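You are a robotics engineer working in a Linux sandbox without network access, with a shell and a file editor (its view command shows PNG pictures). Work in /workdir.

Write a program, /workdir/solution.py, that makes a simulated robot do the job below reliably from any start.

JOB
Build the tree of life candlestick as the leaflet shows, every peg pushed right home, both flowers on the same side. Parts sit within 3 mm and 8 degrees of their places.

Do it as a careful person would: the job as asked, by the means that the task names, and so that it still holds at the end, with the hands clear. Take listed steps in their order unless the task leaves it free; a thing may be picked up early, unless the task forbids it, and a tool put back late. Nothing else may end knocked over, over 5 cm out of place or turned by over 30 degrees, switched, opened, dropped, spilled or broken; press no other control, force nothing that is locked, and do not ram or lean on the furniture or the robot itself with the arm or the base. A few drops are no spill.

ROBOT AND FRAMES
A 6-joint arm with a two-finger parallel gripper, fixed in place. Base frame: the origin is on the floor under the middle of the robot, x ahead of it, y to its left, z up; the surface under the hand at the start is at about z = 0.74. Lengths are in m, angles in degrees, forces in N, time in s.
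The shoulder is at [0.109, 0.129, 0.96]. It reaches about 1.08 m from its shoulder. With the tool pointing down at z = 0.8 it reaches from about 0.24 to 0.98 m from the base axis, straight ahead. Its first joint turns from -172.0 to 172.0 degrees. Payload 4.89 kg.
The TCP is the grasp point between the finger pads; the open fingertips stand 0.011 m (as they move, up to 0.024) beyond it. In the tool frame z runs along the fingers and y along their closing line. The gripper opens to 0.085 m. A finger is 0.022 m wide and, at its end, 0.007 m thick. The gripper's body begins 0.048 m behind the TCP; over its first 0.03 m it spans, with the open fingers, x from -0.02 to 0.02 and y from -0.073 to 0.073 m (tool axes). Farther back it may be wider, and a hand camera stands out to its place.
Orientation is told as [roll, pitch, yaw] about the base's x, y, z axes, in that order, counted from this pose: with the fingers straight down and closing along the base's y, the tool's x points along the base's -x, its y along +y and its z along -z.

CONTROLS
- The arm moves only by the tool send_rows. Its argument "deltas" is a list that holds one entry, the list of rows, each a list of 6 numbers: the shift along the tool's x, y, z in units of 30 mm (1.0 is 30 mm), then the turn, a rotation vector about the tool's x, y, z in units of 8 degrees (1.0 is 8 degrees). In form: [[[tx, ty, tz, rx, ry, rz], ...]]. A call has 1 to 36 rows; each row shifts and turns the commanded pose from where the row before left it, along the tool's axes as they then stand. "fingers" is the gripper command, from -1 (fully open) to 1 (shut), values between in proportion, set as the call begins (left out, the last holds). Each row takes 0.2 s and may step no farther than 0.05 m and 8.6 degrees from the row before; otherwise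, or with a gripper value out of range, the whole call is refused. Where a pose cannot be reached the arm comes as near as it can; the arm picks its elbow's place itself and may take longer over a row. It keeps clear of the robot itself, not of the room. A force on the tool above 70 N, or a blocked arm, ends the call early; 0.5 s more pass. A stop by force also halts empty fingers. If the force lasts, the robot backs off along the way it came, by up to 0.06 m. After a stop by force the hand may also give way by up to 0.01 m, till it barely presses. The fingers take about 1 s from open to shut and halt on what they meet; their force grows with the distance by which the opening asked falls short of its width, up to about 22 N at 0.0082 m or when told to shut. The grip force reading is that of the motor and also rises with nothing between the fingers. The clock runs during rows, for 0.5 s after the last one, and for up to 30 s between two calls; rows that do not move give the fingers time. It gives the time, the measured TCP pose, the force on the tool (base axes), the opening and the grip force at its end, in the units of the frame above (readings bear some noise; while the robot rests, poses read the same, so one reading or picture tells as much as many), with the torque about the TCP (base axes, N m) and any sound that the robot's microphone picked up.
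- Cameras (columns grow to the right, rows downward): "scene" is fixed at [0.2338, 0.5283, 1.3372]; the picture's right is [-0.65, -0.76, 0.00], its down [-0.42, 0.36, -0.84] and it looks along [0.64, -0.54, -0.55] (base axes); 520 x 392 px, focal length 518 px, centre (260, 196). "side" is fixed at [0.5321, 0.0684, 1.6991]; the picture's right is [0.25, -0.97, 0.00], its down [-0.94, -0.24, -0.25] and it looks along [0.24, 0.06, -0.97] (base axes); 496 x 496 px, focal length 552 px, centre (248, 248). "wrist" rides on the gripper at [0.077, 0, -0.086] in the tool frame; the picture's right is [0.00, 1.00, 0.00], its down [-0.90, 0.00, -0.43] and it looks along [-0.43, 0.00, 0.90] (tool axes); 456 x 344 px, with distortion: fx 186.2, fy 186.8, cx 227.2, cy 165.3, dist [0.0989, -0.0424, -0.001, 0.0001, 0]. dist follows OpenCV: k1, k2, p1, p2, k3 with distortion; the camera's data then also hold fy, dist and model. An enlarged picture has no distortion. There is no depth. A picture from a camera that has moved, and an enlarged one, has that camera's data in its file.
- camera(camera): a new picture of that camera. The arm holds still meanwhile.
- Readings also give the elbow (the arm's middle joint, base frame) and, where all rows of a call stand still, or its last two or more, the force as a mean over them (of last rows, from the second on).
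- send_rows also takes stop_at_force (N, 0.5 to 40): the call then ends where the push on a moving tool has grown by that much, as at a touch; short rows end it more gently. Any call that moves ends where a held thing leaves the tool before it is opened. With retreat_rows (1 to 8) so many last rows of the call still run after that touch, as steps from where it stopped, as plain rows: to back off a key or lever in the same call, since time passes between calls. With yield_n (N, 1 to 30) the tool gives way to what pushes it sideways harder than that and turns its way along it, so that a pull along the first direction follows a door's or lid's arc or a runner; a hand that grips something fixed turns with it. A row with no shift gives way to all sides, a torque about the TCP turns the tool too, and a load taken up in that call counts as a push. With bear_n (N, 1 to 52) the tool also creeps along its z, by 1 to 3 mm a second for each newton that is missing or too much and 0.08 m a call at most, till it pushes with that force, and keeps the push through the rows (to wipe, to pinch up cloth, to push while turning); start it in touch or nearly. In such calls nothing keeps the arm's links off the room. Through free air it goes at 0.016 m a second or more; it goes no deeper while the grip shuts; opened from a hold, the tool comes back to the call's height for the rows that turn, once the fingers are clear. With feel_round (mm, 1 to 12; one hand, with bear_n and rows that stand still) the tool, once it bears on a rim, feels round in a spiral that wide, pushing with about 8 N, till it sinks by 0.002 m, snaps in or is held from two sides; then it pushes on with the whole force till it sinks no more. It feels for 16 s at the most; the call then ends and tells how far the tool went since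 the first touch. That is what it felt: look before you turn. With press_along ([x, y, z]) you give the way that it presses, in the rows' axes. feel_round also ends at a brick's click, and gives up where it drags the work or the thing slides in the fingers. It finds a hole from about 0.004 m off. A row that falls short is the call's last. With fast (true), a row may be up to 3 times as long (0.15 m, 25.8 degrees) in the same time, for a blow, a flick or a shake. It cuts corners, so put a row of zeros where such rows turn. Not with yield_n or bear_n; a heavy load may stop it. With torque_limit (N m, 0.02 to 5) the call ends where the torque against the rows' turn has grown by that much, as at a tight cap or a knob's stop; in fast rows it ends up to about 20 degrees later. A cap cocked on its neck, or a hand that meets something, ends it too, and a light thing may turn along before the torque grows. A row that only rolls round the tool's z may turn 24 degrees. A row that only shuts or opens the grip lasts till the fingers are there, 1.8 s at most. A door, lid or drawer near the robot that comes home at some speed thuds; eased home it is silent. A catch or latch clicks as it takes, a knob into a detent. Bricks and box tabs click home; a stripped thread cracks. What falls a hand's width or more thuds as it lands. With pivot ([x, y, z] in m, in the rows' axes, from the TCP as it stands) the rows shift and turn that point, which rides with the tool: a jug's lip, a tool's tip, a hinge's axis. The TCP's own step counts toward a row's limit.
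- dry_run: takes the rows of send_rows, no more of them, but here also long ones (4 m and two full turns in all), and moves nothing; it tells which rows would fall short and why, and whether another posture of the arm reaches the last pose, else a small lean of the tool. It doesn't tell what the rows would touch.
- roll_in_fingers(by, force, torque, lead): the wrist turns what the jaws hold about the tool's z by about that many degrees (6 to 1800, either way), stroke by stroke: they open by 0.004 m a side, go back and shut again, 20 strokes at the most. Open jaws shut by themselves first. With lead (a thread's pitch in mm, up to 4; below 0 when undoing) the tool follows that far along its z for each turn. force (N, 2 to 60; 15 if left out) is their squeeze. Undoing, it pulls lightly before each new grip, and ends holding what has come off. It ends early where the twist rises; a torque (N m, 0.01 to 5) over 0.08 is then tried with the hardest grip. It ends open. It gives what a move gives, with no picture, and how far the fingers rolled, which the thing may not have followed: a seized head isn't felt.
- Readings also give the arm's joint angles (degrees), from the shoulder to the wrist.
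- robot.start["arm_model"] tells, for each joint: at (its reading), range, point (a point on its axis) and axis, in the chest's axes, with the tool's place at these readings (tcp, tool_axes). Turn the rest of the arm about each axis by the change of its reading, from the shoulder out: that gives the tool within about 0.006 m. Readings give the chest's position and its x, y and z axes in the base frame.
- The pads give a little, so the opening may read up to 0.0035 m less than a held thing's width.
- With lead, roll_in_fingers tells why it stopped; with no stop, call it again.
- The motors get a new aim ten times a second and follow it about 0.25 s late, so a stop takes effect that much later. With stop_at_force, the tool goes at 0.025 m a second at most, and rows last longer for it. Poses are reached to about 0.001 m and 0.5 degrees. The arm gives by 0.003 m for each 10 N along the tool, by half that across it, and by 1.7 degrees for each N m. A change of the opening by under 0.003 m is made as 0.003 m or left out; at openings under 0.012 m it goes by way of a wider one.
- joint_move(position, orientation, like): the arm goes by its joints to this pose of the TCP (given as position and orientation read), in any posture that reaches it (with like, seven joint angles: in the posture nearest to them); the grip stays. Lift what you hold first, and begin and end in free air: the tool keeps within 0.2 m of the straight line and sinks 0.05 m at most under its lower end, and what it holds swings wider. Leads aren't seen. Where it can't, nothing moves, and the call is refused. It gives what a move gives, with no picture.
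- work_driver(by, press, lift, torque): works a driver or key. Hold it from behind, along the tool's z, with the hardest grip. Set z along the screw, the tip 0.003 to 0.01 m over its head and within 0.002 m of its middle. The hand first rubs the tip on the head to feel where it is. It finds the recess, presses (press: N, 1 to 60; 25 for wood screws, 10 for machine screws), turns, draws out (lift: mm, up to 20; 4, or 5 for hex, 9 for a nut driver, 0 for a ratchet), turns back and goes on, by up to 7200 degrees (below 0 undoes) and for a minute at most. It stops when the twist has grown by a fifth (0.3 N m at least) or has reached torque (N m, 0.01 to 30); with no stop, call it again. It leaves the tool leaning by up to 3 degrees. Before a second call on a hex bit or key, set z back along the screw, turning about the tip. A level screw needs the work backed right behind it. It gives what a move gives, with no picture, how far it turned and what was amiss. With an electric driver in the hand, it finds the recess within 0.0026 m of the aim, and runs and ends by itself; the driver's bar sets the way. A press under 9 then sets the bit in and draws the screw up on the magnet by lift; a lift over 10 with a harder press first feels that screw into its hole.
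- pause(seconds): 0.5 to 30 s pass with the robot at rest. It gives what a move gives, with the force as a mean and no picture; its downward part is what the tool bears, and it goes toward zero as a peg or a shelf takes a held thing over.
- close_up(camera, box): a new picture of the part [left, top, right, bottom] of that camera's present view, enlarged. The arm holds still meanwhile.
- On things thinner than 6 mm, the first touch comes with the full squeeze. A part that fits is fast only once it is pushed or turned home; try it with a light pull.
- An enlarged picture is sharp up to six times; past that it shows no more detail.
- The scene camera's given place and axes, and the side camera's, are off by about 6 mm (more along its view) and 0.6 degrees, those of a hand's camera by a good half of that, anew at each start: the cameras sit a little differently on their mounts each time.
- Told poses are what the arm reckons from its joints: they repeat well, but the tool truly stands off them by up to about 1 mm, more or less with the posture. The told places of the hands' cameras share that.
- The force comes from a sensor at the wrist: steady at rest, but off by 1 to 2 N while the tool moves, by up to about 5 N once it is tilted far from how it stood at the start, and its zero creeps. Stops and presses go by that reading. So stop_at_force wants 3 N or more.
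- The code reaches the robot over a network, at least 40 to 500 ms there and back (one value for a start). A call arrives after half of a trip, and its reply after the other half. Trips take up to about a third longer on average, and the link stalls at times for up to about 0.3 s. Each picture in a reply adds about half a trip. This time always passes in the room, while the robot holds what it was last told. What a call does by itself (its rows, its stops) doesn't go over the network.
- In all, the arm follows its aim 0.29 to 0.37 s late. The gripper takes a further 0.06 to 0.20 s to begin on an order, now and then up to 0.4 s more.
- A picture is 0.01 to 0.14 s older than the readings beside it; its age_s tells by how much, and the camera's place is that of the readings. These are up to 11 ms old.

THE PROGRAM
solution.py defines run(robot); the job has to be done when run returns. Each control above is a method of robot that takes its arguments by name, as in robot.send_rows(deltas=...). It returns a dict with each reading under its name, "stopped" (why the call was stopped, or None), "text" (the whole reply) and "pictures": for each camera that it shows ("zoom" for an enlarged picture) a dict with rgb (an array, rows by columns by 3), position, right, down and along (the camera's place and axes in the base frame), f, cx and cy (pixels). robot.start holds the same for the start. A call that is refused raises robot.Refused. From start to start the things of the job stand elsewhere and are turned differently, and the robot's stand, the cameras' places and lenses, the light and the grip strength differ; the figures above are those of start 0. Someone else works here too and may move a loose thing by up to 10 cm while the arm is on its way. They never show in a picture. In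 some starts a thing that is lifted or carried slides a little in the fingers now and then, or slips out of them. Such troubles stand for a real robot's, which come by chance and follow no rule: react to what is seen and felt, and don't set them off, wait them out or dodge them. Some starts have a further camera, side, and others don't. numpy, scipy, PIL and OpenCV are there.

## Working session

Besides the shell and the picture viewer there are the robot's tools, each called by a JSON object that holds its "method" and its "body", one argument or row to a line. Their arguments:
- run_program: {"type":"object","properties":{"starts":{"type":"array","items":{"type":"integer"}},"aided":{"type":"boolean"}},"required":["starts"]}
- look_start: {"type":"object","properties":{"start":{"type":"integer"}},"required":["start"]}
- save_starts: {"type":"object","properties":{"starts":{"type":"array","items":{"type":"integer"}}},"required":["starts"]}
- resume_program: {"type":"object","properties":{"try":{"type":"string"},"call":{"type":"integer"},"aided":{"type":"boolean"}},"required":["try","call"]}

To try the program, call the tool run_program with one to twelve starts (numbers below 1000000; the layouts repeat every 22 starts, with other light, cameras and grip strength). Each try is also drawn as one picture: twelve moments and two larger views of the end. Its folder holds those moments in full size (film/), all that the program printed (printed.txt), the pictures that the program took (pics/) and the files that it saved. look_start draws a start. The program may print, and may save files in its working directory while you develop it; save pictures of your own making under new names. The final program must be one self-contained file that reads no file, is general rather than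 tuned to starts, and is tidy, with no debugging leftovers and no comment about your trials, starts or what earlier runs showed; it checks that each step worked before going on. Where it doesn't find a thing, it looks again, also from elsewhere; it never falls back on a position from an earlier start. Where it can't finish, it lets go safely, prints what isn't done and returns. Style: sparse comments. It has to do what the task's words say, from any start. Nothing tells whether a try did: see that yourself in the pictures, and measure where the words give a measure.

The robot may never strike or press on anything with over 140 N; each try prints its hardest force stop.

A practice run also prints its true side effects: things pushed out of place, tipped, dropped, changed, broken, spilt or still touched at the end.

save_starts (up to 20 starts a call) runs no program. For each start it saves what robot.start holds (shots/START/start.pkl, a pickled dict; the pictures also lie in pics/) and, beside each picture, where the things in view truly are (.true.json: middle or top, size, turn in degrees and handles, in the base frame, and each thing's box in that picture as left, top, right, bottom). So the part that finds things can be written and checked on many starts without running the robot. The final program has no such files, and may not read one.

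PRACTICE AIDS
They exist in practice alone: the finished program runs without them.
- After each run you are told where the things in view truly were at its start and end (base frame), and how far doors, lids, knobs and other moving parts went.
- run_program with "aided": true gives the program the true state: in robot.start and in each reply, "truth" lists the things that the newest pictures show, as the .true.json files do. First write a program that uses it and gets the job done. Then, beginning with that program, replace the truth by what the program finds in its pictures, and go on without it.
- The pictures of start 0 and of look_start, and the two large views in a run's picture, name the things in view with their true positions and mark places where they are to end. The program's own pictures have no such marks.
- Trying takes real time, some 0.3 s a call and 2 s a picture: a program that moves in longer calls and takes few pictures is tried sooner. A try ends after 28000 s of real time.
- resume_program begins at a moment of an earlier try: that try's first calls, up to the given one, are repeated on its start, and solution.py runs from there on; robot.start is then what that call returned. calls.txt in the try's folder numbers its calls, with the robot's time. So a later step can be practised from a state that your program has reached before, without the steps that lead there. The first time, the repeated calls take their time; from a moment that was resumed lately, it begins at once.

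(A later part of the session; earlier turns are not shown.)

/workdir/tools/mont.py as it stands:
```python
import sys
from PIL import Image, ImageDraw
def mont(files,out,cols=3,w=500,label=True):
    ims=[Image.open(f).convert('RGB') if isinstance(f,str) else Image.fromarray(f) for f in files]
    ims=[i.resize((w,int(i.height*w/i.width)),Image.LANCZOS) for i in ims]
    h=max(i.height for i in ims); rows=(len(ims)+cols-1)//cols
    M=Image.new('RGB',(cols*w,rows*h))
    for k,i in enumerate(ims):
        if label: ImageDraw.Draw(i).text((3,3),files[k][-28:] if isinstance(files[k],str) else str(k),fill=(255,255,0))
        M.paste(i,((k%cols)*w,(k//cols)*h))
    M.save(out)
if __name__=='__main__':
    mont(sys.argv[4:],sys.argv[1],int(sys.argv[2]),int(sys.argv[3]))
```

```bash
cd /workdir && cat src/e_find.py; cat dev/e7.py dev/dbg.py dev/t_slide.py dev/diff.py build.sh dev/ed.py dev/brief.sh
```

```text
# ---------------------------------------------------------------- finding things

AREA = np.array([(0.25, -0.5), (1.2, 0.6)])
PAPER = ((0.0, 0.0), (0.04, -0.07), 0.035)
BARE = ((0.1, -0.17), (0.17, -0.32), 0.04)
WING = ((-0.2, 0.25), (-1.0, 1.0), 0.12)
ODD_COLOURS = [((-0.5, -0.05), (-1.6, 0.1), 0.15), ((0.25, 0.5), (0.5, 1.0), 0.13)]
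HOLES = np.array([(-72, -26, 0), (-72, 26, 0), (-22, -26, 0), (-22, 26, 0), (26, 0, 0)]) * MM
CANDLE_HOLES = np.array([(72, -26, 0), (72, 26, 0)]) * MM
DRILLED_TOP, PEGGED_TOP = TABLE + 0.018, TABLE + 0.022
LEVELS = (TABLE, TABLE + 0.009, DRILLED_TOP, PEGGED_TOP)


def level_grid(step, z):
    return lattice(np.arange(*AREA[:, 0], step), np.arange(*AREA[:, 1], step), [z])[:, :, 0]


def read_off(views, points, layer):
    """A layer of each view at the points, and where the views see them past the hand."""
    values, seen = [], []
    for view in views:
        if view.clear is None:
            corners = np.array(list(itertools.product((-1, 1), repeat=3)))
            shapes = [np.c_[apply(box.T, corners * box.half), np.zeros(8)] for box in hand_boxes(view)]
            outlines = hulls(shapes, np.eye(4), view)
            if view.load is not None:
                outlines += hulls(view.load[0].pieces, view.tool @ view.load[1], view)
            covered = paint(outlines, view.size) | (view.rgb.max(2) == 0)
            view.clear = 1 - cv2.dilate(covered, np.ones((5, 5)))
        pixels = view.project(points)
        values.append(sample(layer(view), pixels))
        seen.append(view.inside(pixels, 1) & (sample(view.clear, pixels) > 0))
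    return np.array(values), np.array(seen)


def likeness(views, points, tint, pale=False):
    """The mean and the least likeness to a tint at the points, over the views that see them."""
    like, seen = read_off(views, points, lambda view: colours(view).like(tint) * (colours(view).light if pale else 1))
    count = seen.sum(0)
    return (like * seen).sum(0) / np.maximum(count, 1), np.where(seen, like, 1).min(0) * (count >= min(2, len(views)))


def balance_white(views):
    """Takes the light's colour from the table's wood."""
    points = lattice(np.arange(0.55, 0.85, 0.004), np.arange(-0.12, 0.22, 0.004), [TABLE])
    rgb, seen = read_off(views, points, lambda view: cv2.blur(view.rgb, (3, 3)).astype(np.float32))
    found = tints(rgb[seen])
    wood = np.median(found, 0)
    for radius in (0.12, 0.08, 0.05, 0.05):
        wood = np.median(found[np.linalg.norm(found - wood, axis=1) < radius], 0)
    Colours.white = wood - WOOD


def find_leaflet(views):
    """The frame at the middle of the leaflet's lower edge, y pointing behind it; None if there is no such edge."""
    step = 0.004
    grid = level_grid(step, TABLE)
    paper, wood = (likeness(views, grid, tint)[0].astype(np.float32) for tint in (PAPER, BARE))
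    middle, best = np.array([*grid.mean((0, 1))[:2], TABLE]), (0.45, None)
    local = lattice(*[np.arange(-0.6, 0.6, step)] * 2, [0])[:, :, 0]
    for yaw in np.arange(-180, 0, 1.5):
        points = apply(upright(*middle, yaw), local)
        cells = (points[..., 1::-1] - AREA[0, ::-1]) / step
        white, bare = sample(paper, cells), sample(wood, cells)
        edge = np.roll(cv2.blur(white, (3, 105)), -2, 1) * np.roll(cv2.blur(bare, (3, 105)), 2, 1)
        ends = np.roll(cv2.blur(white, (3, 3)), -2, 1)
        score = edge - 0.15 * (np.roll(ends, 56, 0) + np.roll(ends, -56, 0))
        k = np.unravel_index(score.argmax(), score.shape)
        if score[k] > best[0]:
            best = score[k], upright(*points[k], yaw)
    return best[1]


def leaflet_boxes(T):
    """The leaflet, the back of the table, and the neighbours' things on both sides."""
    slope = T @ pose(turn(EX, 59))
    return [Box(slope @ pose(at=(0, 0.155, -0.03)), (0.218, 0.158, 0.033)),
            Box(slope @ pose(at=(0, 0.17, -0.09)), (0.9, 0.17, 0.03)),
            Box(T @ pose(at=(0, 0.5, 0.3)), (1.2, 0.25, 0.5)),
            Box(T @ pose(at=(0.75, -0.2, 0)), (0.27, 0.4, 0.13))]


def find_drilled_block(views):
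    """The drilled block's pose from its holes, x pointing to the candles."""
    step = 0.0012
    grid = level_grid(step, DRILLED_TOP)
    bright, seen = read_off(views, grid, lambda view: colours(view).smooth[..., 0])
    around = np.array([cv2.morphologyEx(b, cv2.MORPH_CLOSE, np.ones((13, 13))) for b in bright])
    dark = (np.clip(1 - bright / (around + 1), 0, 0.5) * seen).sum(0) / np.maximum(seen.sum(0), 1)
    wooden = cv2.blur(likeness(views, grid, ((0.05, -0.08), (0.17, -0.3), 0.05))[0], (17, 17))
    _, _, stats, centres = cv2.connectedComponentsWithStats(((dark > 0.24) & (wooden > 0.55)).astype(np.uint8))
    round_ = (stats[:, 4] > 18) & (stats[:, 2:4].max(1) < 14) & (stats[:, 4] > 0.5 * stats[:, 2:4].max(1) ** 2)
    spots = (AREA[0] + step * centres[round_, ::-1]) @ [1, 1j]
    holes, best = HOLES[:, :2] @ [1, 1j], (3.6, None)
    for (a, b), (p, q) in itertools.product(itertools.permutations(spots[:60], 2), itertools.combinations(holes, 2)):
        if abs(abs(b - a) - abs(q - p)) < 0.003:
            apart = np.abs((a + (holes - p) * (b - a) / (q - p))[:, None] - spots)
            hit = apart.min(1) < 0.004
            if hit.sum() >= 3:
                own, found = holes[hit], spots[apart.argmin(1)[hit]]
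                yaw = np.angle(np.vdot(own - own.mean(), found - found.mean()))
                at = found.mean() - own.mean() * np.exp(1j * yaw)
                T = upright(at.real, at.imag, DRILLED_TOP, np.degrees(yaw))
                candles = apply(T, CANDLE_HOLES)[:, None] + np.linspace(0.01, 0.04, 6)[:, None] * EZ
                score = hit.sum() + 1.5 * likeness(views, candles, CANDLE.tint)[0].mean()
                if score > best[0]:
                    best = score, T
    return best[1]


def find_clutter(views, leaflet):
    """Boxes round the dish and the packet, told by their colours."""
    step = 0.004
    grid = level_grid(step, TABLE + 0.012)
    odd = np.max([likeness(views, grid, tint)[0] for tint in ODD_COLOURS], 0) > 0.45
    odd &= apply(inv(leaflet), grid)[..., 1] < 0
    count, labels = cv2.connectedComponents(cv2.dilate(odd.astype(np.uint8), np.ones((3, 3))))
    boxes = []
    for k in range(1, count):
        if (odd & (labels == k)).sum() > 25:
            (x, y), size, yaw = cv2.minAreaRect(grid[labels == k][:, :2].astype(np.float32))
            boxes.append(Box(upright(x, y, TABLE + 0.01, yaw), (size[0] / 2, size[1] / 2, 0.01)))
    return boxes


def candidates(kind, views, leaflet):
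    """Places on the table where the views agree on the part's colour, the likeliest first."""
    step = 0.004
    heights = [h for h in (0.006, 0.013, 0.02, 0.028, 0.037, 0.048, 0.062) if h < 2 * kind.middle[2] + 0.012]
    grid = level_grid(step, TABLE)
    mass = 0
    for height in heights:
        mean, least = likeness(views, grid + height * EZ, kind.tint, kind.pale)
        mass += (least + 0.5 * mean ** 3).astype(np.float32)
    local = apply(inv(leaflet), grid)
    mass *= local[..., 1] < np.where(np.abs(local[..., 0]) < 0.22, -0.003, 0.06)
    size = np.clip(kind.radius / 3, 0.005, 0.025) / step
    score = cv2.GaussianBlur(mass, (0, 0), size) - kind.pale * cv2.GaussianBlur(mass, (0, 0), 3 * size)
    peaks = (score >= cv2.dilate(score, np.ones((int(3 * size) | 1,) * 2))) & (score > 0.12)
    score = np.minimum(score, 2) / (1 + (np.hypot(local[..., 0], local[..., 1] + 0.18) / 0.42) ** 4)
    if kind is BIRD:
        wings = np.max([likeness(views, grid + height * EZ, WING)[0] for height in (0.008, 0.014, 0.02)], 0)
        score *= 0.15 + np.clip(cv2.dilate(wings, np.ones((5, 5))) / 0.25, 0, 1) * (cv2.blur(wings, (9, 9)) < 0.2)
    return grid[peaks][np.argsort(-score[peaks])]


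def guesses(kind, near, views):
    """Resting poses near a place that put the part on its colour in all views, the likeliest first."""
    step = max(kind.radius / 30, 0.0012)
    n, reach = int(kind.radius / step) + 9, 8
    origin = np.array([near[0] - n * step, near[1] - n * step, TABLE])
    top = 0.024 + 2 * max(kind.middle[2], 0.013)
    space = origin + step * lattice(*[np.arange(2 * n + 1)] * 2, np.arange(int(top / step) + 2))
    mean, least = likeness(views, space, kind.tint, kind.pale)
    volume = (mean + least) / 2
    shifts = lattice(*[np.arange(-reach, reach + 1)] * 2, [0]).reshape(-1, 3)
    found = []
    for rest in kind.rests:
        span = 360 if abs(rest[2, 2]) < 0.99 else 360 / kind.fold if kind.fold else 1
        options = []
        for yaw in np.arange(0, span, 12):
            T = kind.lying(turn(EZ, yaw) @ rest, near[0], near[1], TABLE)
            for level in LEVELS:
                cells = ((apply(T, kind.inner) + (level - TABLE) * EZ - origin) / step).round().astype(int)
                strides = np.array(volume.strides) // volume.itemsize
                scores = volume.ravel().take((cells @ strides)[None] + (shifts @ strides)[:, None], mode='clip').mean(1)
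                lift = (level - TABLE) * EZ
                options.append((scores.max() - 0.02 * (level > TABLE), shifted(T, step * shifts[scores.argmax()] + lift)))
        options.sort(key=lambda o: -o[0])
        chosen = options[:1]
        for score, T in options:
            if len(chosen) < 3 and all(gap(T, other)[1] > 50 or gap(T, other)[0] > 0.008 for _, other in chosen):
                chosen.append((score, T))
        found += chosen
    found.sort(key=lambda o: -o[0])
    return [T for score, T in found[:9] if score > max(0.3, found[0][0] - 0.17)]


def settled(kind, T):
    """The pose set straight, if the part stands on a known level; else None."""
    level = min(LEVELS, key=lambda z: abs(z - kind.lowest(T)))
    up = EZ * np.sign(T[2, 2])
    if angle(T[:3, 2], up) > 7 or abs(level - kind.lowest(T)) > 0.003:
        return None
    return kind.lying(swing(T[:3, 2], up) @ T[:3, :3], *apply(T, kind.middle)[:2], level)


STANDING, LYING = spread((8, 8, 0.8), (0.3, 0.3, 15)), spread((8, 8, 3), (8, 8, 15))


def locate(kind, near, views, boxes, starts=()):
    """The pose near a place that fits the views best, and how well."""
    best = None, 0.0
    for T in list(starts) + guesses(kind, near, views):
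        T, met = fit(kind, T, views, LYING, boxes, (4, 3, 2, 1.3, 1, 0.8))
        straight = settled(kind, T)
        if straight is not None:
            straight, other = fit(kind, straight, views, STANDING, boxes, (1.5, 1, 0.8))
            if other > met - 0.06:
                T, met = straight, other + 0.02
        met *= min(1, 0.5 + likeness(views, apply(T, kind.inner), kind.tint, kind.pale)[0].mean() / 1.3)
        under = apply(T, kind.middle) * [1, 1, 0] + (TABLE + 0.005) * EZ
        sunken = kind.lowest(T) < under[2] and any(box.distance(under) < -0.003 for box in boxes)
        met += 0.05 * (T[2, 2] > 0.99) - 0.2 * sunken
        if met > best[1]:
            best = T, met
        if met > 1.02:
            break
    return best


def find(kind, count, views, leaflet, boxes, expected=(), taken=()):
    """The poses of up to so many parts of a kind, looked for first where expected, and not at the taken points."""
    found = []
    options = [(apply(T, kind.middle), [T]) for T in expected]
    for near, starts in options + [(near, []) for near in candidates(kind, views, leaflet)[:count + 6]]:
        known = np.array(list(taken) + [apply(T, kind.middle) for _, T in found]).reshape(-1, 3)
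        if sum(met > 0.8 for met, _ in found) >= count or (np.linalg.norm((known - near)[:, :2], axis=1) < 0.012).any():
            continue
        T, met = locate(kind, near, views, boxes, starts)
        if met > 0.5 and (np.linalg.norm(known - apply(T, kind.middle), axis=1) > 0.012).all():
            found.append((met + 0.2 * len(starts), T))
    return [T for _, T in sorted(found, key=lambda f: -f[0])[:count]]
import traceback, io, contextlib
PATIENCE=3
def run(robot):
    out=io.StringIO(); j=Job(robot)
    with contextlib.redirect_stdout(out):
        try:
            j.build(); j.withdraw()
            print('LEFT',[s.name for s in j.left_to_do()])
        except Exception: print(traceback.format_exc()[-700:])
    dump(); t=out.getvalue(); open('out.txt','w').write(t)
    L=t.strip().split('\n'); print(' | '.join([l[15:] for l in L if l.startswith('Looking')]+[L[-1][:150]]),'JAM',t.count('JAM'),'SLID',t.count('SLID'))


import pickle
np.set_printoptions(precision=4, suppress=True, linewidth=200)
LOG = []
KEYS = {'clock','position','orientation','wrist_force','ft_torque','grip_width','finger_force','joint angles','elbow','chest position','chest axes',"joints allow a turn about the tool's z of",'mean force'}
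def say(a, tag=''):
    r = a.last
    print(tag, f"t={r['clock']}", (a.at[:3,3]*1e3).round(1), 'aim-at', ((a.aim[:3,3]-a.at[:3,3])*1e3).round(1), 'F', a.force.round(1), 'M', r['ft_torque'], 'w', r['grip_width'], r['finger_force'], r['stopped'] or '', [l for l in r['text'].split('\n') if l.split(':')[0] not in KEYS] or '')
def keep(v, tag, **k):
    LOG.append(dict(tag=tag, v=dict(v.__dict__,colours=None,clear=None,load=None if v.load is None else (v.load[0].name,v.load[1])), **k)); return v
def dump(): pickle.dump(LOG, open('log.pkl', 'wb'))
def truth(r, name): return [t for t in r['truth'] if name in t['name'] and 'size' in t]
def truth_boxes(r, skip=()):
    return [Box(upright(*t['centre'], t['yaw']), np.array(t['size'])/2) for t in r['truth'] if 'size' in t and not any(s in t['name'] for s in skip)]
def cube(P, h): return np.array(P) + h*np.array(list(itertools.product((-1,1),repeat=3)))*.6
def draw(v, items, name=None):
    im = cv2.resize(v.rgb, None, fx=2, fy=2, interpolation=cv2.INTER_CUBIC)
    for kind, T in items:
        P, N = silhouette(kind.pieces, T, v, [])
        for q in (v.project(P) if len(P) else []): cv2.circle(im, tuple(((q*2+.5)*16).round().astype(int).tolist()), 12, (0,255,255), -1, cv2.LINE_AA, 4)
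    if name: cv2.imwrite(name, im[..., ::-1])
    return im
def show(T): return f"{(T[:3,3]*1e3).round(1)} z{np.degrees(T[:2,2]).round(1)} yaw {yaw_of(T):.1f}"
exec(open('/workdir/dev/lib.py').read())
import io,contextlib
for run in sys.argv[1:]:
    L=load(run)[:220]; boxes=[]; balance_white([l['v'] for l in L if l['tag']=='pan'][:4])
    for i,l in enumerate(L):
        v=l['v']; tag=l['tag']
        if tag=='tree': boxes=[b for n,T in l['tree'].items() for b in globals()[n.split()[-1].upper()].boxes(T)]
        if tag=='gripped': kind=globals()[l['kind'].upper()]; held=inv(v.tool)@l['T']; ref=v; n=0; print(f'\n{run} {i} {kind.name}',end=': ')
        if tag=='track':
            n+=1; o=io.StringIO(); t=time.time()
            with contextlib.redirect_stdout(o): M=slide_between(kind,held,ref,v,boxes)
            held=M@held; ref=v; s=o.getvalue()
            if gap(M,np.eye(4))[0]>0: print(f'\n     {i} SLID',s,end=' ')
            elif n<6: print(s.split(']')[0][5:].replace('0.','.').replace(' ','/') if s else '-',end=' ')
print(time.time()-t)
exec(open('/workdir/dev/lib.py').read())
# diff.py run:i:j ...  edges of two hand views in red and cyan
out=[]; cache={}
for a in sys.argv[1:]:
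    run,i,j=a.split(':')
    if run not in cache: cache={run:load(run)}
    L=cache[run]; u,v=L[int(i)]['v'],L[int(j)]['v']; l=L[int(j)]; kind=globals()[l['kind'].upper()]
    P=v.project(apply(l['T'],kind.corners)); lo,hi=P.min(0),P.max(0); lo=np.maximum(lo,0); hi=np.minimum(hi,v.size); c=(lo+hi)/2; s=(hi-lo).max()/480
    px=c+(lattice(np.arange(500),np.arange(500))[...,::-1]-250)*s
    loc=v.rays(px)@v.camera[:3,:3]
    def grab(w):
        q=w.project(w.eye+loc@w.camera[:3,:3].T).reshape(500,500,2).astype(np.float32)
        im=np.log(cv2.GaussianBlur(cv2.remap(w.rgb,q[...,0],q[...,1],cv2.INTER_CUBIC).astype(np.float32),(0,0),1.2)+15)
        return np.clip(np.hypot(cv2.Sobel(im,-1,1,0),cv2.Sobel(im,-1,0,1)).max(2)*2,0,1)**.8*255
    a_,b_=grab(u),grab(v); im=np.dstack([a_,b_,b_]).astype(np.uint8); cv2.putText(im,a[4:],(5,25),0,.7,(255,255,0),2); out.append(im)
mont(out,'view/a.png',4,380,label=False)
#!/bin/bash
cd /workdir; cat src/[a-y]_*.py dev/dbg.py "$@" > solution.py
def sub(path,old,new,cnt=1):
    s=open(path).read(); assert s.count(old)>=1,(path,old); open(path,'w').write(s.replace(old,new) if cnt==0 else s.replace(old,new,cnt))
def between(path,a,b,new):
    s=open(path).read(); i=s.index(a); j=s.index(b,i) if b else len(s); open(path,'w').write(s[:i]+new+s[j:])
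A,B,C,D,E,F,G,H,J=['/workdir/src/'+n+'.py' for n in 'a_kin b_arm c_shape d_fit e_find f_plan g_steps h_table i_job'.split()]
#!/bin/bash
# brief.sh RUN [from-step] : condensed log
f=/workdir/runs/$1/out.txt
awk -v pat="$2" -v stop="$3" 'BEGIN{on=(pat=="")} $0 ~ "^== "pat && pat!="" {on=1} stop!="" && $0 ~ "^== "stop {on=0} on' $f | grep -v "^   near\|^  foot\|^     [a-z]\|^  check\|^   held\|^     [-0-9]\|^   pinch" | cut -c1-${W:-150}
```

```bash
cd /workdir && cat src/a_kin.py; cat dev/see.py dev/lib.py
```

```text
"""Builds the tree of life candlestick: foot, trunk, bough, flowers, wreath, sockets, candles, bird."""
import itertools

import cv2
import numpy as np
from numpy.linalg import inv
from scipy.linalg import block_diag
from scipy.optimize import least_squares
from scipy.spatial.transform import Rotation

TABLE = 0.74
MM = 1e-3
EX, EY, EZ = np.eye(3)
DOWN = np.diag([-1.0, 1.0, -1.0])


class Trouble(Exception):
    """A step did not work out."""


# ---------------------------------------------------------------- poses

def pose(rot=np.eye(3), at=(0, 0, 0)):
    out = np.eye(4)
    out[:3, :3], out[:3, 3] = rot, at
    return out


def apply(T, points):
    return np.asarray(points) @ T[:3, :3].T + T[:3, 3]


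def shifted(T, by):
    return pose(T[:3, :3], T[:3, 3] + by)


def unit(v):
    return v / (np.linalg.norm(v, axis=-1, keepdims=True) + 1e-12)


def turn(axis, degrees=None):
    vector = np.array(axis, float) if degrees is None else np.radians(degrees) * unit(np.array(axis, float))
    return cv2.Rodrigues(vector)[0]


def rotvec(rot):
    return Rotation.from_matrix(rot).as_rotvec()


def angle(a, b):
    return np.degrees(np.arccos(np.clip(unit(a) @ unit(b), -1, 1)))


def swing(a, b):
    """The shortest rotation that takes direction a to b."""
    axis = np.cross(a, b)
    if np.linalg.norm(axis) < 1e-9:
        axis = np.cross(a, [0.6, 0.8, 0.01])
    return turn(axis, angle(a, b))


def yaw_of(T):
    return np.degrees(np.arctan2(T[1, 0], T[0, 0]))


def upright(x, y, z, yaw=0.0):
    return pose(turn(EZ, yaw), (x, y, z))


def between(A, B, n):
    """n poses on the straight way from A to B, B included."""
    w = rotvec(A[:3, :3].T @ B[:3, :3])
    return np.array([pose(A[:3, :3] @ turn(w * s), A[:3, 3] + s * (B[:3, 3] - A[:3, 3]))
                     for s in np.arange(1, n + 1) / n])


def lattice(*spans):
    return np.stack(np.meshgrid(*spans, indexing='ij'), -1)


def gap(A, B):
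    """Distance (m) and angle (degrees) between two poses."""
    cosine = (np.trace(A[:3, :3].T @ B[:3, :3]) - 1) / 2
    return np.linalg.norm(A[:3, 3] - B[:3, 3]), np.degrees(np.arccos(np.clip(cosine, -1, 1)))


# ---------------------------------------------------------------- the arm's shape

SHOULDER = np.array([0.06, 0.0, 0.96])
UPPER, FORE, SIDE, NECK, HAND = 0.425, 0.392, 0.134, 0.1, 0.242
JOINT_LOW = np.array([-160, -85, 17, -55, 25, -170])
JOINT_HIGH = np.array([160, 105, 150, 255, 155, 170])
MOUNT = pose(np.c_[EY, [-0.90283, 0, -0.43], [-0.43, 0, 0.90283]], (0.0767, 0, -0.085))


def joints_for(poses):
    """Joint angles for tool poses (n, 4, 4), and how many degrees they keep from their limits."""
    wrist = poses[:, :3, 3] - HAND * poses[:, :3, 2] - SHOULDER
    reach = np.maximum(np.hypot(wrist[:, 0], wrist[:, 1]), SIDE + 0.01)
    pan = np.arctan2(wrist[:, 1], wrist[:, 0]) - np.arcsin(SIDE / reach)
    rest = Rotation.from_euler('z', -pan[:, None]).as_matrix() @ poses[:, :3, :3] @ DOWN
    pitch = np.arctan2(rest[:, 0, 2], rest[:, 2, 2])
    roll = -np.arcsin(np.clip(rest[:, 1, 2], -1, 1))
    spin = np.arctan2(rest[:, 1, 0], rest[:, 1, 1])
    r = np.sqrt(reach ** 2 - SIDE ** 2) - NECK * np.cos(pitch)
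    z = wrist[:, 2] + NECK * np.sin(pitch)
    bend = np.arccos(np.clip((r * r + z * z - UPPER ** 2 - FORE ** 2) / (2 * UPPER * FORE), -1, 1))
    lift = np.arctan2(r, z) - np.arctan2(FORE * np.sin(bend), UPPER + FORE * np.cos(bend))
    q = np.degrees(np.c_[pan, lift, bend, lift + bend - pitch, np.pi / 2 - roll, -spin])
    return q, np.minimum(q - JOINT_LOW, JOINT_HIGH - q).min(1)


def links_for(q):
    """Tool poses and the centres of elbow and the three wrist joints for joint angles (n, 6)."""
    pan, lift, bend, nod, roll, spin = np.radians(q).T
    out, side = np.c_[np.cos(pan), np.sin(pan), 0 * pan], np.c_[-np.sin(pan), np.cos(pan), 0 * pan]

    def ray(a):
        return out * np.sin(a)[:, None] + EZ * np.cos(a)[:, None]

    pitch = lift + bend - nod
    elbow = SHOULDER + UPPER * ray(lift)
    first = elbow + FORE * ray(lift + bend)
    second = first + SIDE * side
    third = second + NECK * ray(pitch + np.pi / 2)
    rot = Rotation.from_euler('ZYX', np.c_[pan, pitch, np.pi / 2 - roll]).as_matrix()
    poses = np.tile(np.eye(4), (len(q), 1, 1))
    poses[:, :3, :3] = rot @ Rotation.from_euler('z', -spin[:, None]).as_matrix() @ DOWN
    poses[:, :3, 3] = third + HAND * poses[:, :3, 2]
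    return poses, (elbow, first, second, third)


def fingertip(width):
    """How far the fingertips stand beyond the TCP at an opening."""
    return np.sqrt(0.0575 ** 2 - (width / 2 - 0.0057) ** 2) - 0.033


def hand_balls(width):
    """The hand as balls (x, y, z, radius) in the tool frame."""
    tip, half = fingertip(width), width / 2
    balls = []
    for s in (-1, 1):
        for x, z in itertools.product((-0.009, 0, 0.009), (0.002, 0.009, 0.017, 0.026, 0.035)):
            balls += [(x, s * (half + 0.002), tip - z, 0.002), (x * 0.8, s * (half + 0.008), tip - z - 0.002, 0.003)]
        knuckle = np.array([half + 0.0255, tip - 0.051])
        chain = [(0.014, -0.0775), (half + 0.0075, tip - 0.0445), knuckle, (0.0555 + 0.08 * width, -0.063 - 0.28 * width)]
        for a, b in zip(chain, chain[1:]):
            for t, x in itertools.product((0.25, 0.5, 0.75, 1), (-0.012, 0, 0.012)):
                y, z = np.add(a, t * np.subtract(b, a))
                balls.append((x, s * y, z, 0.0075))
        balls += [(0, s * 0.02, -0.085, 0.022), (-0.043, s * 0.01, -0.088, 0.017), (-0.043, s * 0.01, -0.115, 0.017)]
    balls += [(0, 0, -0.115, 0.042), (0, 0, -0.15, 0.042), (0, 0, -0.19, 0.044), (0, 0, -0.245, 0.06),
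              (0.083, 0, -0.099, 0.023), (0.055, 0, -0.11, 0.013)]
    return np.array(balls)


def arm_balls(q):
    """The arm's forearm and wrist as ball centres (n, k, 3) and radii."""
    _, (elbow, first, second, third) = links_for(q)
    side = unit(second - first)
    centres = [first + t * (elbow - first) for t in (0.15, 0.3, 0.5)]
    centres += [first, first + 0.06 * side, second, second + 0.35 * (second - third), (second + third) / 2]
    return np.stack(centres, 1), np.array([0.045] * 3 + [0.062, 0.05, 0.052, 0.045, 0.045])


class Box:
    """An obstacle: a box whose edges along its z are rounded."""

    def __init__(self, T, half, rounding=0.0):
        self.T, self.half, self.rounding = T, np.asarray(half, float), rounding

    def distance(self, points):
        d = np.abs((points - self.T[:3, 3]) @ self.T[:3, :3]) - self.half
        x, y = d[..., 0] + self.rounding, d[..., 1] + self.rounding
        flat = np.hypot(np.maximum(x, 0), np.maximum(y, 0)) + np.minimum(np.maximum(x, y), 0) - self.rounding
        return np.hypot(np.maximum(flat, 0), np.maximum(d[..., 2], 0)) + np.minimum(np.maximum(flat, d[..., 2]), 0)

    def hides(self, points, eye):
        """Which points lie in or behind the box for an eye."""
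        start = (eye - self.T[:3, 3]) @ self.T[:3, :3]
        way = (points - eye) @ self.T[:3, :3] + 1e-12
        half = self.half - np.array([0.1, 0.1, 0]) * self.rounding
        near, far = (-np.sign(way) * half - start) / way, (np.sign(way) * half - start) / way
        return (near.max(1) < np.minimum(far.min(1), 1)) & (far.min(1) > 0)


def clearance(poses, balls, boxes, enough=0.05):
    """For each tool pose the least distance of hand and arm from the table and the obstacles."""
    poses = np.asarray(poses).reshape(-1, 4, 4)
    arm, radii = arm_balls(joints_for(poses)[0])
    hand = balls[:, :3] @ poses[:, :3, :3].transpose(0, 2, 1) + poses[:, None, :3, 3]
    least = np.full(len(poses), enough)
    for centres, radii in ((hand, balls[:, 3]), (arm, radii + 0.01)):
        least = np.minimum(least, (centres[..., 2] - radii).min(1) - TABLE)
        middle = centres.mean(1)
        spread = (np.linalg.norm(centres - middle[:, None], axis=2) + radii).max(1)
        for box in boxes:
            near = (box.distance(middle) - spread < least) & (least > -0.004)
            if near.any():
                least[near] = np.minimum(least[near], (box.distance(centres[near]) - radii).min(1))
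    return least


def joint_path(stops):
    """Closely spaced tool poses through the given ones, even in the joints."""
    q = joints_for(np.array(stops))[0]
    parts = []
    for a, b, A, B in zip(q, q[1:], stops, stops[1:]):
        n = int(max(np.abs(b - a).max() / 3, gap(A, B)[0] / 0.012)) + 1
        parts.append(links_for(a + (b - a) * np.arange(1, n + 1)[:, None] / n)[0])
    return np.concatenate(parts)


def find_path(A, B, balls, boxes, margin=0.02):
    """Tool poses of a free way from A to B; only near its ends may it pass closer than the margin."""
    ends, slack = clearance([A, B], balls, boxes), joints_for(np.array([A, B]))[1]
    if ends[1] < -0.001 or slack[1] < -4:
        return None

    def asides(T):
        inward = -unit((T[:3, 3] - SHOULDER) * [1, 1, 0])
        ways = [h * EZ + r * inward - b * T[:3, 2] for h in (0, 0.04, 0.09, 0.15, 0.22)
                for r in (0, 0.05, 0.12) for b in (0, 0.06)]
        found = np.array([shifted(T, w) for w in ways])
        return found[(joints_for(found)[1] > 0) | (np.arange(len(found)) == 0)]

    def free(path):
        if joints_for(path)[1].min() < min(0, *slack) - 1:
            return False
        need = np.full(len(path), margin)
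        for T, room in zip((A, B), ends):
            away = np.linalg.norm(path[:, :3, 3] - T[:3, 3], axis=1)
            away += 0.05 * np.linalg.norm(path[:, :3, :3] - T[:3, :3], axis=(1, 2))
            need = np.minimum(need, min(room, margin) - 0.002 + 0.12 * away)
        return all(np.all(clearance(path[k::3], balls, boxes) >= need[k::3]) for k in range(min(3, len(path))))

    def straight(P, Q):
        return between(P, Q, int(gap(P, Q)[0] / 0.008) + 1)

    outs = [(gap(A, P)[0], P) for P in asides(A) if free(straight(A, P))]
    ins = [(gap(B, Q)[0], Q) for Q in asides(B) if free(straight(Q, B))]
    pairs = sorted(itertools.product(outs, ins),
                   key=lambda p: p[0][0] + p[1][0] + gap(p[0][1], p[1][1])[0] - 0.6 * min(p[0][1][2, 3], p[1][1][2, 3]))
    hub = pose(DOWN, (0.6, 0.05, 1.12))
    for via in ([], [hub]):
        for (_, P), (_, Q) in pairs[:12] + pairs[12::5]:
            middle = joint_path([P] + via + [Q])
            if free(middle):
                return [straight(A, P), middle, straight(Q, B)]
    return None
exec(open('/workdir/dev/lib.py').read())
L=load(sys.argv[1])
if len(sys.argv)==2:
    last=None; out=[]
    for i,l in enumerate(L):
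        k=l['tag'][:4]+':'+l.get('kind','')[:3]
        if k!=last: out.append(f'{i} {k}')
        last=k
    print(', '.join(out)); sys.exit()
ims=[]; idx=[]
for a in sys.argv[2].split(','):
    idx+=list(range(int(a.split('-')[0]),int(a.split('-')[-1])+1))
for i in idx:
    l=L[i]; v=l['v']; items=[]
    if l.get('T') is not None: items.append((globals()[l['kind'].upper()],l['T']))
    if v.load and l['tag']=='parent': items.append((v.load[0],v.tool@v.load[1]))
    for n,T in l.get('tree',{}).items(): items.append((globals()[n.split()[-1].upper()],T))
    g=v.rgb; v.rgb=(255*(g/255.)**.7).astype(np.uint8)
    im=draw(v,items); cv2.putText(im,f"{i} {l['tag']}",(5,40),0,1.3,(255,255,0),2); ims.append(im)
cols=int(sys.argv[3]) if len(sys.argv)>3 else 4
mont(ims,'view/a.png',cols,1500//cols,label=False)
import sys, json, glob, os, time; sys.path.insert(0,'/workdir/tools')
from mont import mont
_src=''.join(open(f).read() for f in sorted(glob.glob('/workdir/src/[a-y]_*.py')))
exec(_src+open('/workdir/dev/dbg.py').read())
def pic(path, me=np.eye(4), width=.085):
    d=json.load(open(path.replace('.png','.json'))); d['rgb']=cv2.imread(path)[...,::-1].copy()
    if 'f' not in d: print(d.keys())
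    return View(d, me, width)
def load(run):
    L=pickle.load(open(f'/workdir/runs/{run}/log.pkl','rb'))
    for l in L:
        v=View.__new__(View); v.__dict__.update(dict(load=None),**l['v']); v.colours=v.clear=None; l['v']=v
        if v.load: v.load=(globals()[v.load[0].upper()],v.load[1])
    return L
FIX={0:((1.009,.319,-52),(.954,-.009,-40),(.678,.227,-41)),2:((.981,.195,-38),(.877,-.134,-45),(.6,.091,-44)),5:((.974,.31,-44),(.75,-.065,-38),(.593,.125,-29)),
7:((.824,.32,-46),(.771,-.099,-45),(.563,.169,-56)),11:((.876,.325,-44),(.806,-.064,-45),None),12:((.912,.358,-46),(.786,-.052,-55),(.531,.146,-35)),
14:((.958,.282,-49),(.877,-.064,-45),(.598,.169,-60)),15:((.906,.254,-35),(.841,-.099,-45),(.548,.102,-39)),17:((1.034,.232,-39),(.901,-.102,-48),(.712,.217,-62)),19:(None,(.983,-.028,-45),(.74,.259,-30))}
NAME={'candlestick foot':FOOT,'clay trunk':TRUNK,'clay bough':BOUGH,'clay wreath':WREATH,'clay bird':BIRD,'candle socket':SOCKET,'candle':CANDLE,'clay flower':FLOWER}
def true_parts(s):
    th={}
    for f in glob.glob(f'/workdir/shots/{s%22}/pics/*.true.json')+glob.glob(f'/workdir/shots/{s%22}/*.true.json'):
        d=json.load(open(f)); d=d if isinstance(d,list) else d.get('things',d)
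        for t in d:
            if t['name'] in NAME: th[(t['name'],tuple(t['centre']))]=t
    return [(NAME[t['name']],upright(*(np.array(t['centre'])-[0,0,t['size'][2]/2]),t['yaw']),t) for t in th.values()]
def ortho(v,T,xr,yr,z=0,s=2):
    u=np.arange(xr[0]*s,xr[1]*s)/s; w=np.arange(yr[1]*s,yr[0]*s,-1)/s
    G=np.zeros((len(w),len(u),3))+z; G[...,0]=u[None]; G[...,1]=w[:,None]
    px=v.project(apply(T,G*MM)).astype(np.float32); return cv2.remap(v.rgb,px[...,0],px[...,1],cv2.INTER_CUBIC)
def recal(L,run):
    balance_white([l['v'] for l in L if l['tag']=='pan'][:4]); V=[l['v'] for l in L if l['tag']=='dots'][:6]
    for v in V: v.camera=v.told
    foot=[T for k,T,t in true_parts(int(run.split('start')[1])) if k is FOOT][0]; first=None; S=[]
    for v in V:
        seen=foot_in(v,foot,[])
        if seen is not None:
            if first is None: first=foot=seen
            seen=seen@upright(0,0,0,30*round((yaw_of(first)-yaw_of(seen))/30)); S.append((v,*match_dots(v,seen,.003)))
    e,F,m=mount_from_dots(S,upright(*foot[:2,3],TABLE,yaw_of(foot)))
    for l in L: l['v'].camera=l['v'].told@e
    return F
```

```bash
cd /workdir && python3 dev/t_slide.py 023_start2 023_start5 2>&1 | head -30; for r in 023_start2 023_start5 023_start0; do echo "--- $r"; awk '/^== trunk/{on=1} /^== bough/{on=0} on' runs/$r/out.txt | cut -c1-170 | grep -v "^     [-0-9]" ; awk '/^== trunk/{on=1} /^== bough/{on=0} on' runs/$r/out.txt | grep "^     [-0-9]" | tail -3; done
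```

```text
023_start2 15 trunk: 
     16 SLID [200 0.13 0.34] [ 4.4  1.5 -3.2]  
     20 SLID [200 0.25 0.40] [2.2 2.2 0.2]  .43/.43 .42/.42 .47/.47 
023_start2 32 bough: 
     33 SLID [200 0.11 0.24] [1.4 4.5 0.2]  .59/.59 .57/.57 .61/.61 
023_start2 47 flower: .21/.22 .41/.41 .49/.49 .44/.45 
023_start5 15 trunk: 
     16 SLID [200 0.15 0.38] [ 2.2  2.2 -0.5]  .41/.44 .44/.44 .45/.45 
023_start5 30 bough: .46/.46 .58/.58 .61/.61 .62/.62 
023_start5 45 flower: .01/.04 .44/.45 .50/.50 .50/.50 .52/.52 
023_start5 69 flower: .34/.34 .51/.51 .50/.50 .52/.52 .55/.55 
023_start5 100 wreath: .48/.49 .56/.56 .53/.53 .58/.58 
023_start5 115 socket: .29/.29 .31/.31 .37/.39 .17/.21 .19/.23 
023_start5 131 socket: .39/.39 .41/.41 .42/.42 .40/.40 
023_start5 146 candle: .21/.22 .33/.34 .34/.34 .35/.36 .15/.16 
023_start5 169 candle: .16/.17 .35/.36 .44/.44 .31/.31 .36/.37 
023_start5 186 bird: .17/.18 
     191 SLID [200 0.05 0.15] [ 2.8 -1.  -1.5]  .40/.41 .41/.41 .33/.33 0.13956761360168457
--- 023_start2
== trunk 40.1
  locate [ 679.5 -173.   740.4] z[-0. -0.] yaw 20.7 met 1.07 moved [-0.4736 -0.4896  0.4894]
  grasp [-2.5  0.  81.1] z[9.9 0. ] yaw 180.0 lean 10 open 38 tool [ 681.8 -172.2  821.5] z[-9.3 -3.5] yaw 20.7
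   near met 1.00 1.00 [ 0.0604 -0.0287 -0.3145] tool off [  0.2513   0.1194 -70.3973]
   near met 1.00 1.00 [ 0.0389 -0.0357 -0.2594] tool off [  0.5224   0.1183 -30.4418]
   near met 1.00 1.00 [ 0.0534  0.0104 -0.2936] tool off [-0.3196 -0.1897 -0.0987]
   grip t=75.5 [ 681.5 -172.   821.5] aim-at [-0.4 -0.4 -0.8] F [-0.2  0.6  0.8] M [-0.11, -0.07, 0.03] w 0.02 28.2  
   held [-0.2 -0.5 -0. ] z[0.1 0.2] yaw -0.5
   track met 1.00 seem 0.46 [0.4 0.1 2.4] [-0.1 -0.7 -0.2] SLID tip [12.24 -0.32 82.99]
   parent met 0.96 [-0.1  0.2  0.7] z[0. 0.] yaw 0.0
   track met 1.00 seem 1.37 [0.6 0.  2.9] [ 0.1 -0.2  0.2] SLID tip [12.7  -0.16 85.94]
   track met 1.00 seem 0.25 [-0.8  0.   1.1] [-0.   0.6 -0. ] tip [12.71 -0.19 85.94]
   track met 1.00 seem 0.23 [-0.7  0.1  1. ] [-0.   0.6 -0.1] tip [12.79 -0.25 85.95]
   miss [-0.   0.5 -0.2] z[ 0.2 -0. ] yaw 0.1
   track met 1.00 seem 0.27 [-0.9  0.1  1.1] [-0.   0.7 -0.1] tip [12.79 -0.21 85.95]
   miss [-0.2 -0.3 -0.6] z[0.3 0.4] yaw 0.1
   track met 1.00 seem 0.26 [-0.8  0.1  1.1] [-0.   0.7 -0.1] tip [12.81 -0.21 85.94]
   miss [-0.2 -0.3 -0.6] z[0.3 0.4] yaw 0.2
  foot 0.89 [0.89 0.76 0.7  0.68 0.72 0.67 0.78 0.67 0.65 0.65 0.71 0.75]
  check [732.2  19.9 740.3] z[0. 0.] yaw -68.8 
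     trunk 0.96 [-0.1  0.2 -0.1] 0.2 yaw 0.2
     -0.4 [-0.   0.1  0. ] [-0.   0.3]
     -0.4 [-0.  -0.1  3.1] [0.1 0.3]
     -0.4 [-0.3 -0.1  5.4] [0.1 0.3]
--- 023_start5
== trunk 39.8
  locate [586.6 347.  739.8] z[-0.1  0. ] yaw 127.5 met 1.05 moved [ 1.0882 -1.0192 -0.4338]
  grasp [-2.5  0.  81.1] z[9.9 0. ] yaw 180.0 lean 10 open 38 tool [587.9 345.1 821. ] z[-5.9  7.9] yaw -52.5
   near met 1.00 1.00 [ 0.1061  0.6423 -0.0129] tool off [  0.3619   1.2917 -69.5264]
   near met 1.00 1.00 [0.0822 0.6002 0.1825] tool off [  0.0302  -0.3038 -30.6122]
   near met 1.00 1.00 [0.0717 0.6005 0.1448] tool off [-0.0139 -0.1909  0.5577]
   grip t=79.9 [588.2 345.7 821.5] aim-at [0.1 0.1 0. ] F [ 0.  -0.6  0. ] M [0.08, 0.04, -0.02] w 0.0199 27.8  
   held [-0.1 -0.   0. ] z[ 0.1 -0.3] yaw 0.3
   track met 0.98 seem 1.24 [-0.1  0.1  2. ] [0.6 0.6 0.1] SLID tip [12.81 -0.3  82.49]
   parent met 1.00 [ 0.7  0.1 -0.7] z[0. 0.] yaw -0.0
   track met 1.00 seem 0.27 [-0.2  0.   1.8] [-0.1 -0.1  0.2] tip [12.89 -0.17 82.48]
   track met 1.00 seem 0.32 [-0.3 -0.   2. ] [-0.1 -0.1  0.1] tip [12.97 -0.24 82.47]
   track met 1.00 seem 0.36 [-0.2 -0.   1.9] [-0.1 -0.   0.2] tip [12.93 -0.26 82.48]
   miss [-0.2  0.   0.3] z[ 0.2 -0.1] yaw 0.2
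  foot 0.84 [0.78 0.74 0.72 0.66 0.69 0.67 0.67 0.69 0.73 0.69 0.73 0.75]
  check [775.1 202.  739.7] z[0. 0.] yaw -139.7 
     trunk 0.96 [0.  0.1 1. ] 0.9 yaw 0.8
     2.2 [0.5 0.  1.9] [0.9 0.3]
     2.1 [ 0.5 -0.2  3.5] [1.1 0.4]
     2.1 [-0.1 -0.4  5.6] [1.1 0.4]
--- 023_start0
== trunk 51.4
  locate [518.6 147.8 739.4] z[0.1 0. ] yaw 68.0 met 1.00 moved [ 0.5575 -0.2429  0.419 ]
  grasp [-2.5  0.  81.1] z[9.9 0. ] yaw 180.0 lean 10 open 38 tool [519.7 150.1 820.6] z[-3.8 -9.2] yaw 68.0
   near met 1.00 1.00 [-0.0538  0.2104 -0.2447] tool off [  0.8415  -0.3517 -70.2754]
   near met 1.00 1.00 [ 0.0446  0.2067 -0.2296] tool off [ -0.2223   0.1203 -29.5423]
   near met 1.00 1.00 [ 0.0656  0.1478 -0.2174] tool off [-0.0931  0.0622 -0.4691]
   grip t=88.9 [519.7 150.2 819.9] aim-at [-0.2 -0.6  0.5] F [ 0.1  0.9 -0.6] M [-0.13, 0.06, 0.0] w 0.0199 21.9  
   held [-0.1  0.2  0. ] z[ 0.1 -0.1] yaw -0.1
   track met 1.00 seem 0.35 [-0.7 -0.   0.4] [ 0.   0.2 -0.2] tip [11.62  0.35 79.93]
   parent met 0.98 [0.1 0.1 0.1] z[0. 0.] yaw -0.0
   track met 1.00 seem 0.22 [-0.4  0.   0.1] [ 0.   0.5 -0. ] tip [11.81  0.46 79.92]
   track met 1.00 seem 0.27 [-0.4  0.   0.2] [0.1 0.4 0.1] tip [11.79  0.46 79.92]
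   track met 1.00 seem 0.30 [-0.4  0.1  0.2] [0.1 0.4 0. ] tip [11.83  0.44 79.93]
   miss [ 0.2  0.3 -0.1] z[-0.   0.1] yaw 0.1
   track met 1.00 seem 0.27 [-0.3  0.1  0.1] [-0.   0.5 -0.1] tip [11.86  0.57 79.92]
   miss [-0.3 -0.5  0.2] z[0.3 0.1] yaw -0.2
   track met 1.00 seem 0.27 [-0.2  0.1 -0. ] [ 0.   0.4 -0.1] tip [11.85  0.52 79.92]
   miss [-0.3 -0.6  0.1] z[0.3 0.1] yaw -0.3
  foot 0.89 [0.88 0.75 0.7  0.67 0.7  0.75 0.74 0.67 0.68 0.69 0.75 0.78]
  check [895.2 129.5 740.3] z[0. 0.] yaw -49.6 
     trunk 0.97 [ 0.4  0.2 -0.4] 1.3 yaw -1.3
     -0.1 [ 0.1 -0.1  0.9] [ 0.7 -0. ]
     -0.4 [ 0.2 -0.1  3.8] [ 0.7 -0. ]
     -0.4 [ 0.1 -0.2  5.8] [0.6 0.1]
```

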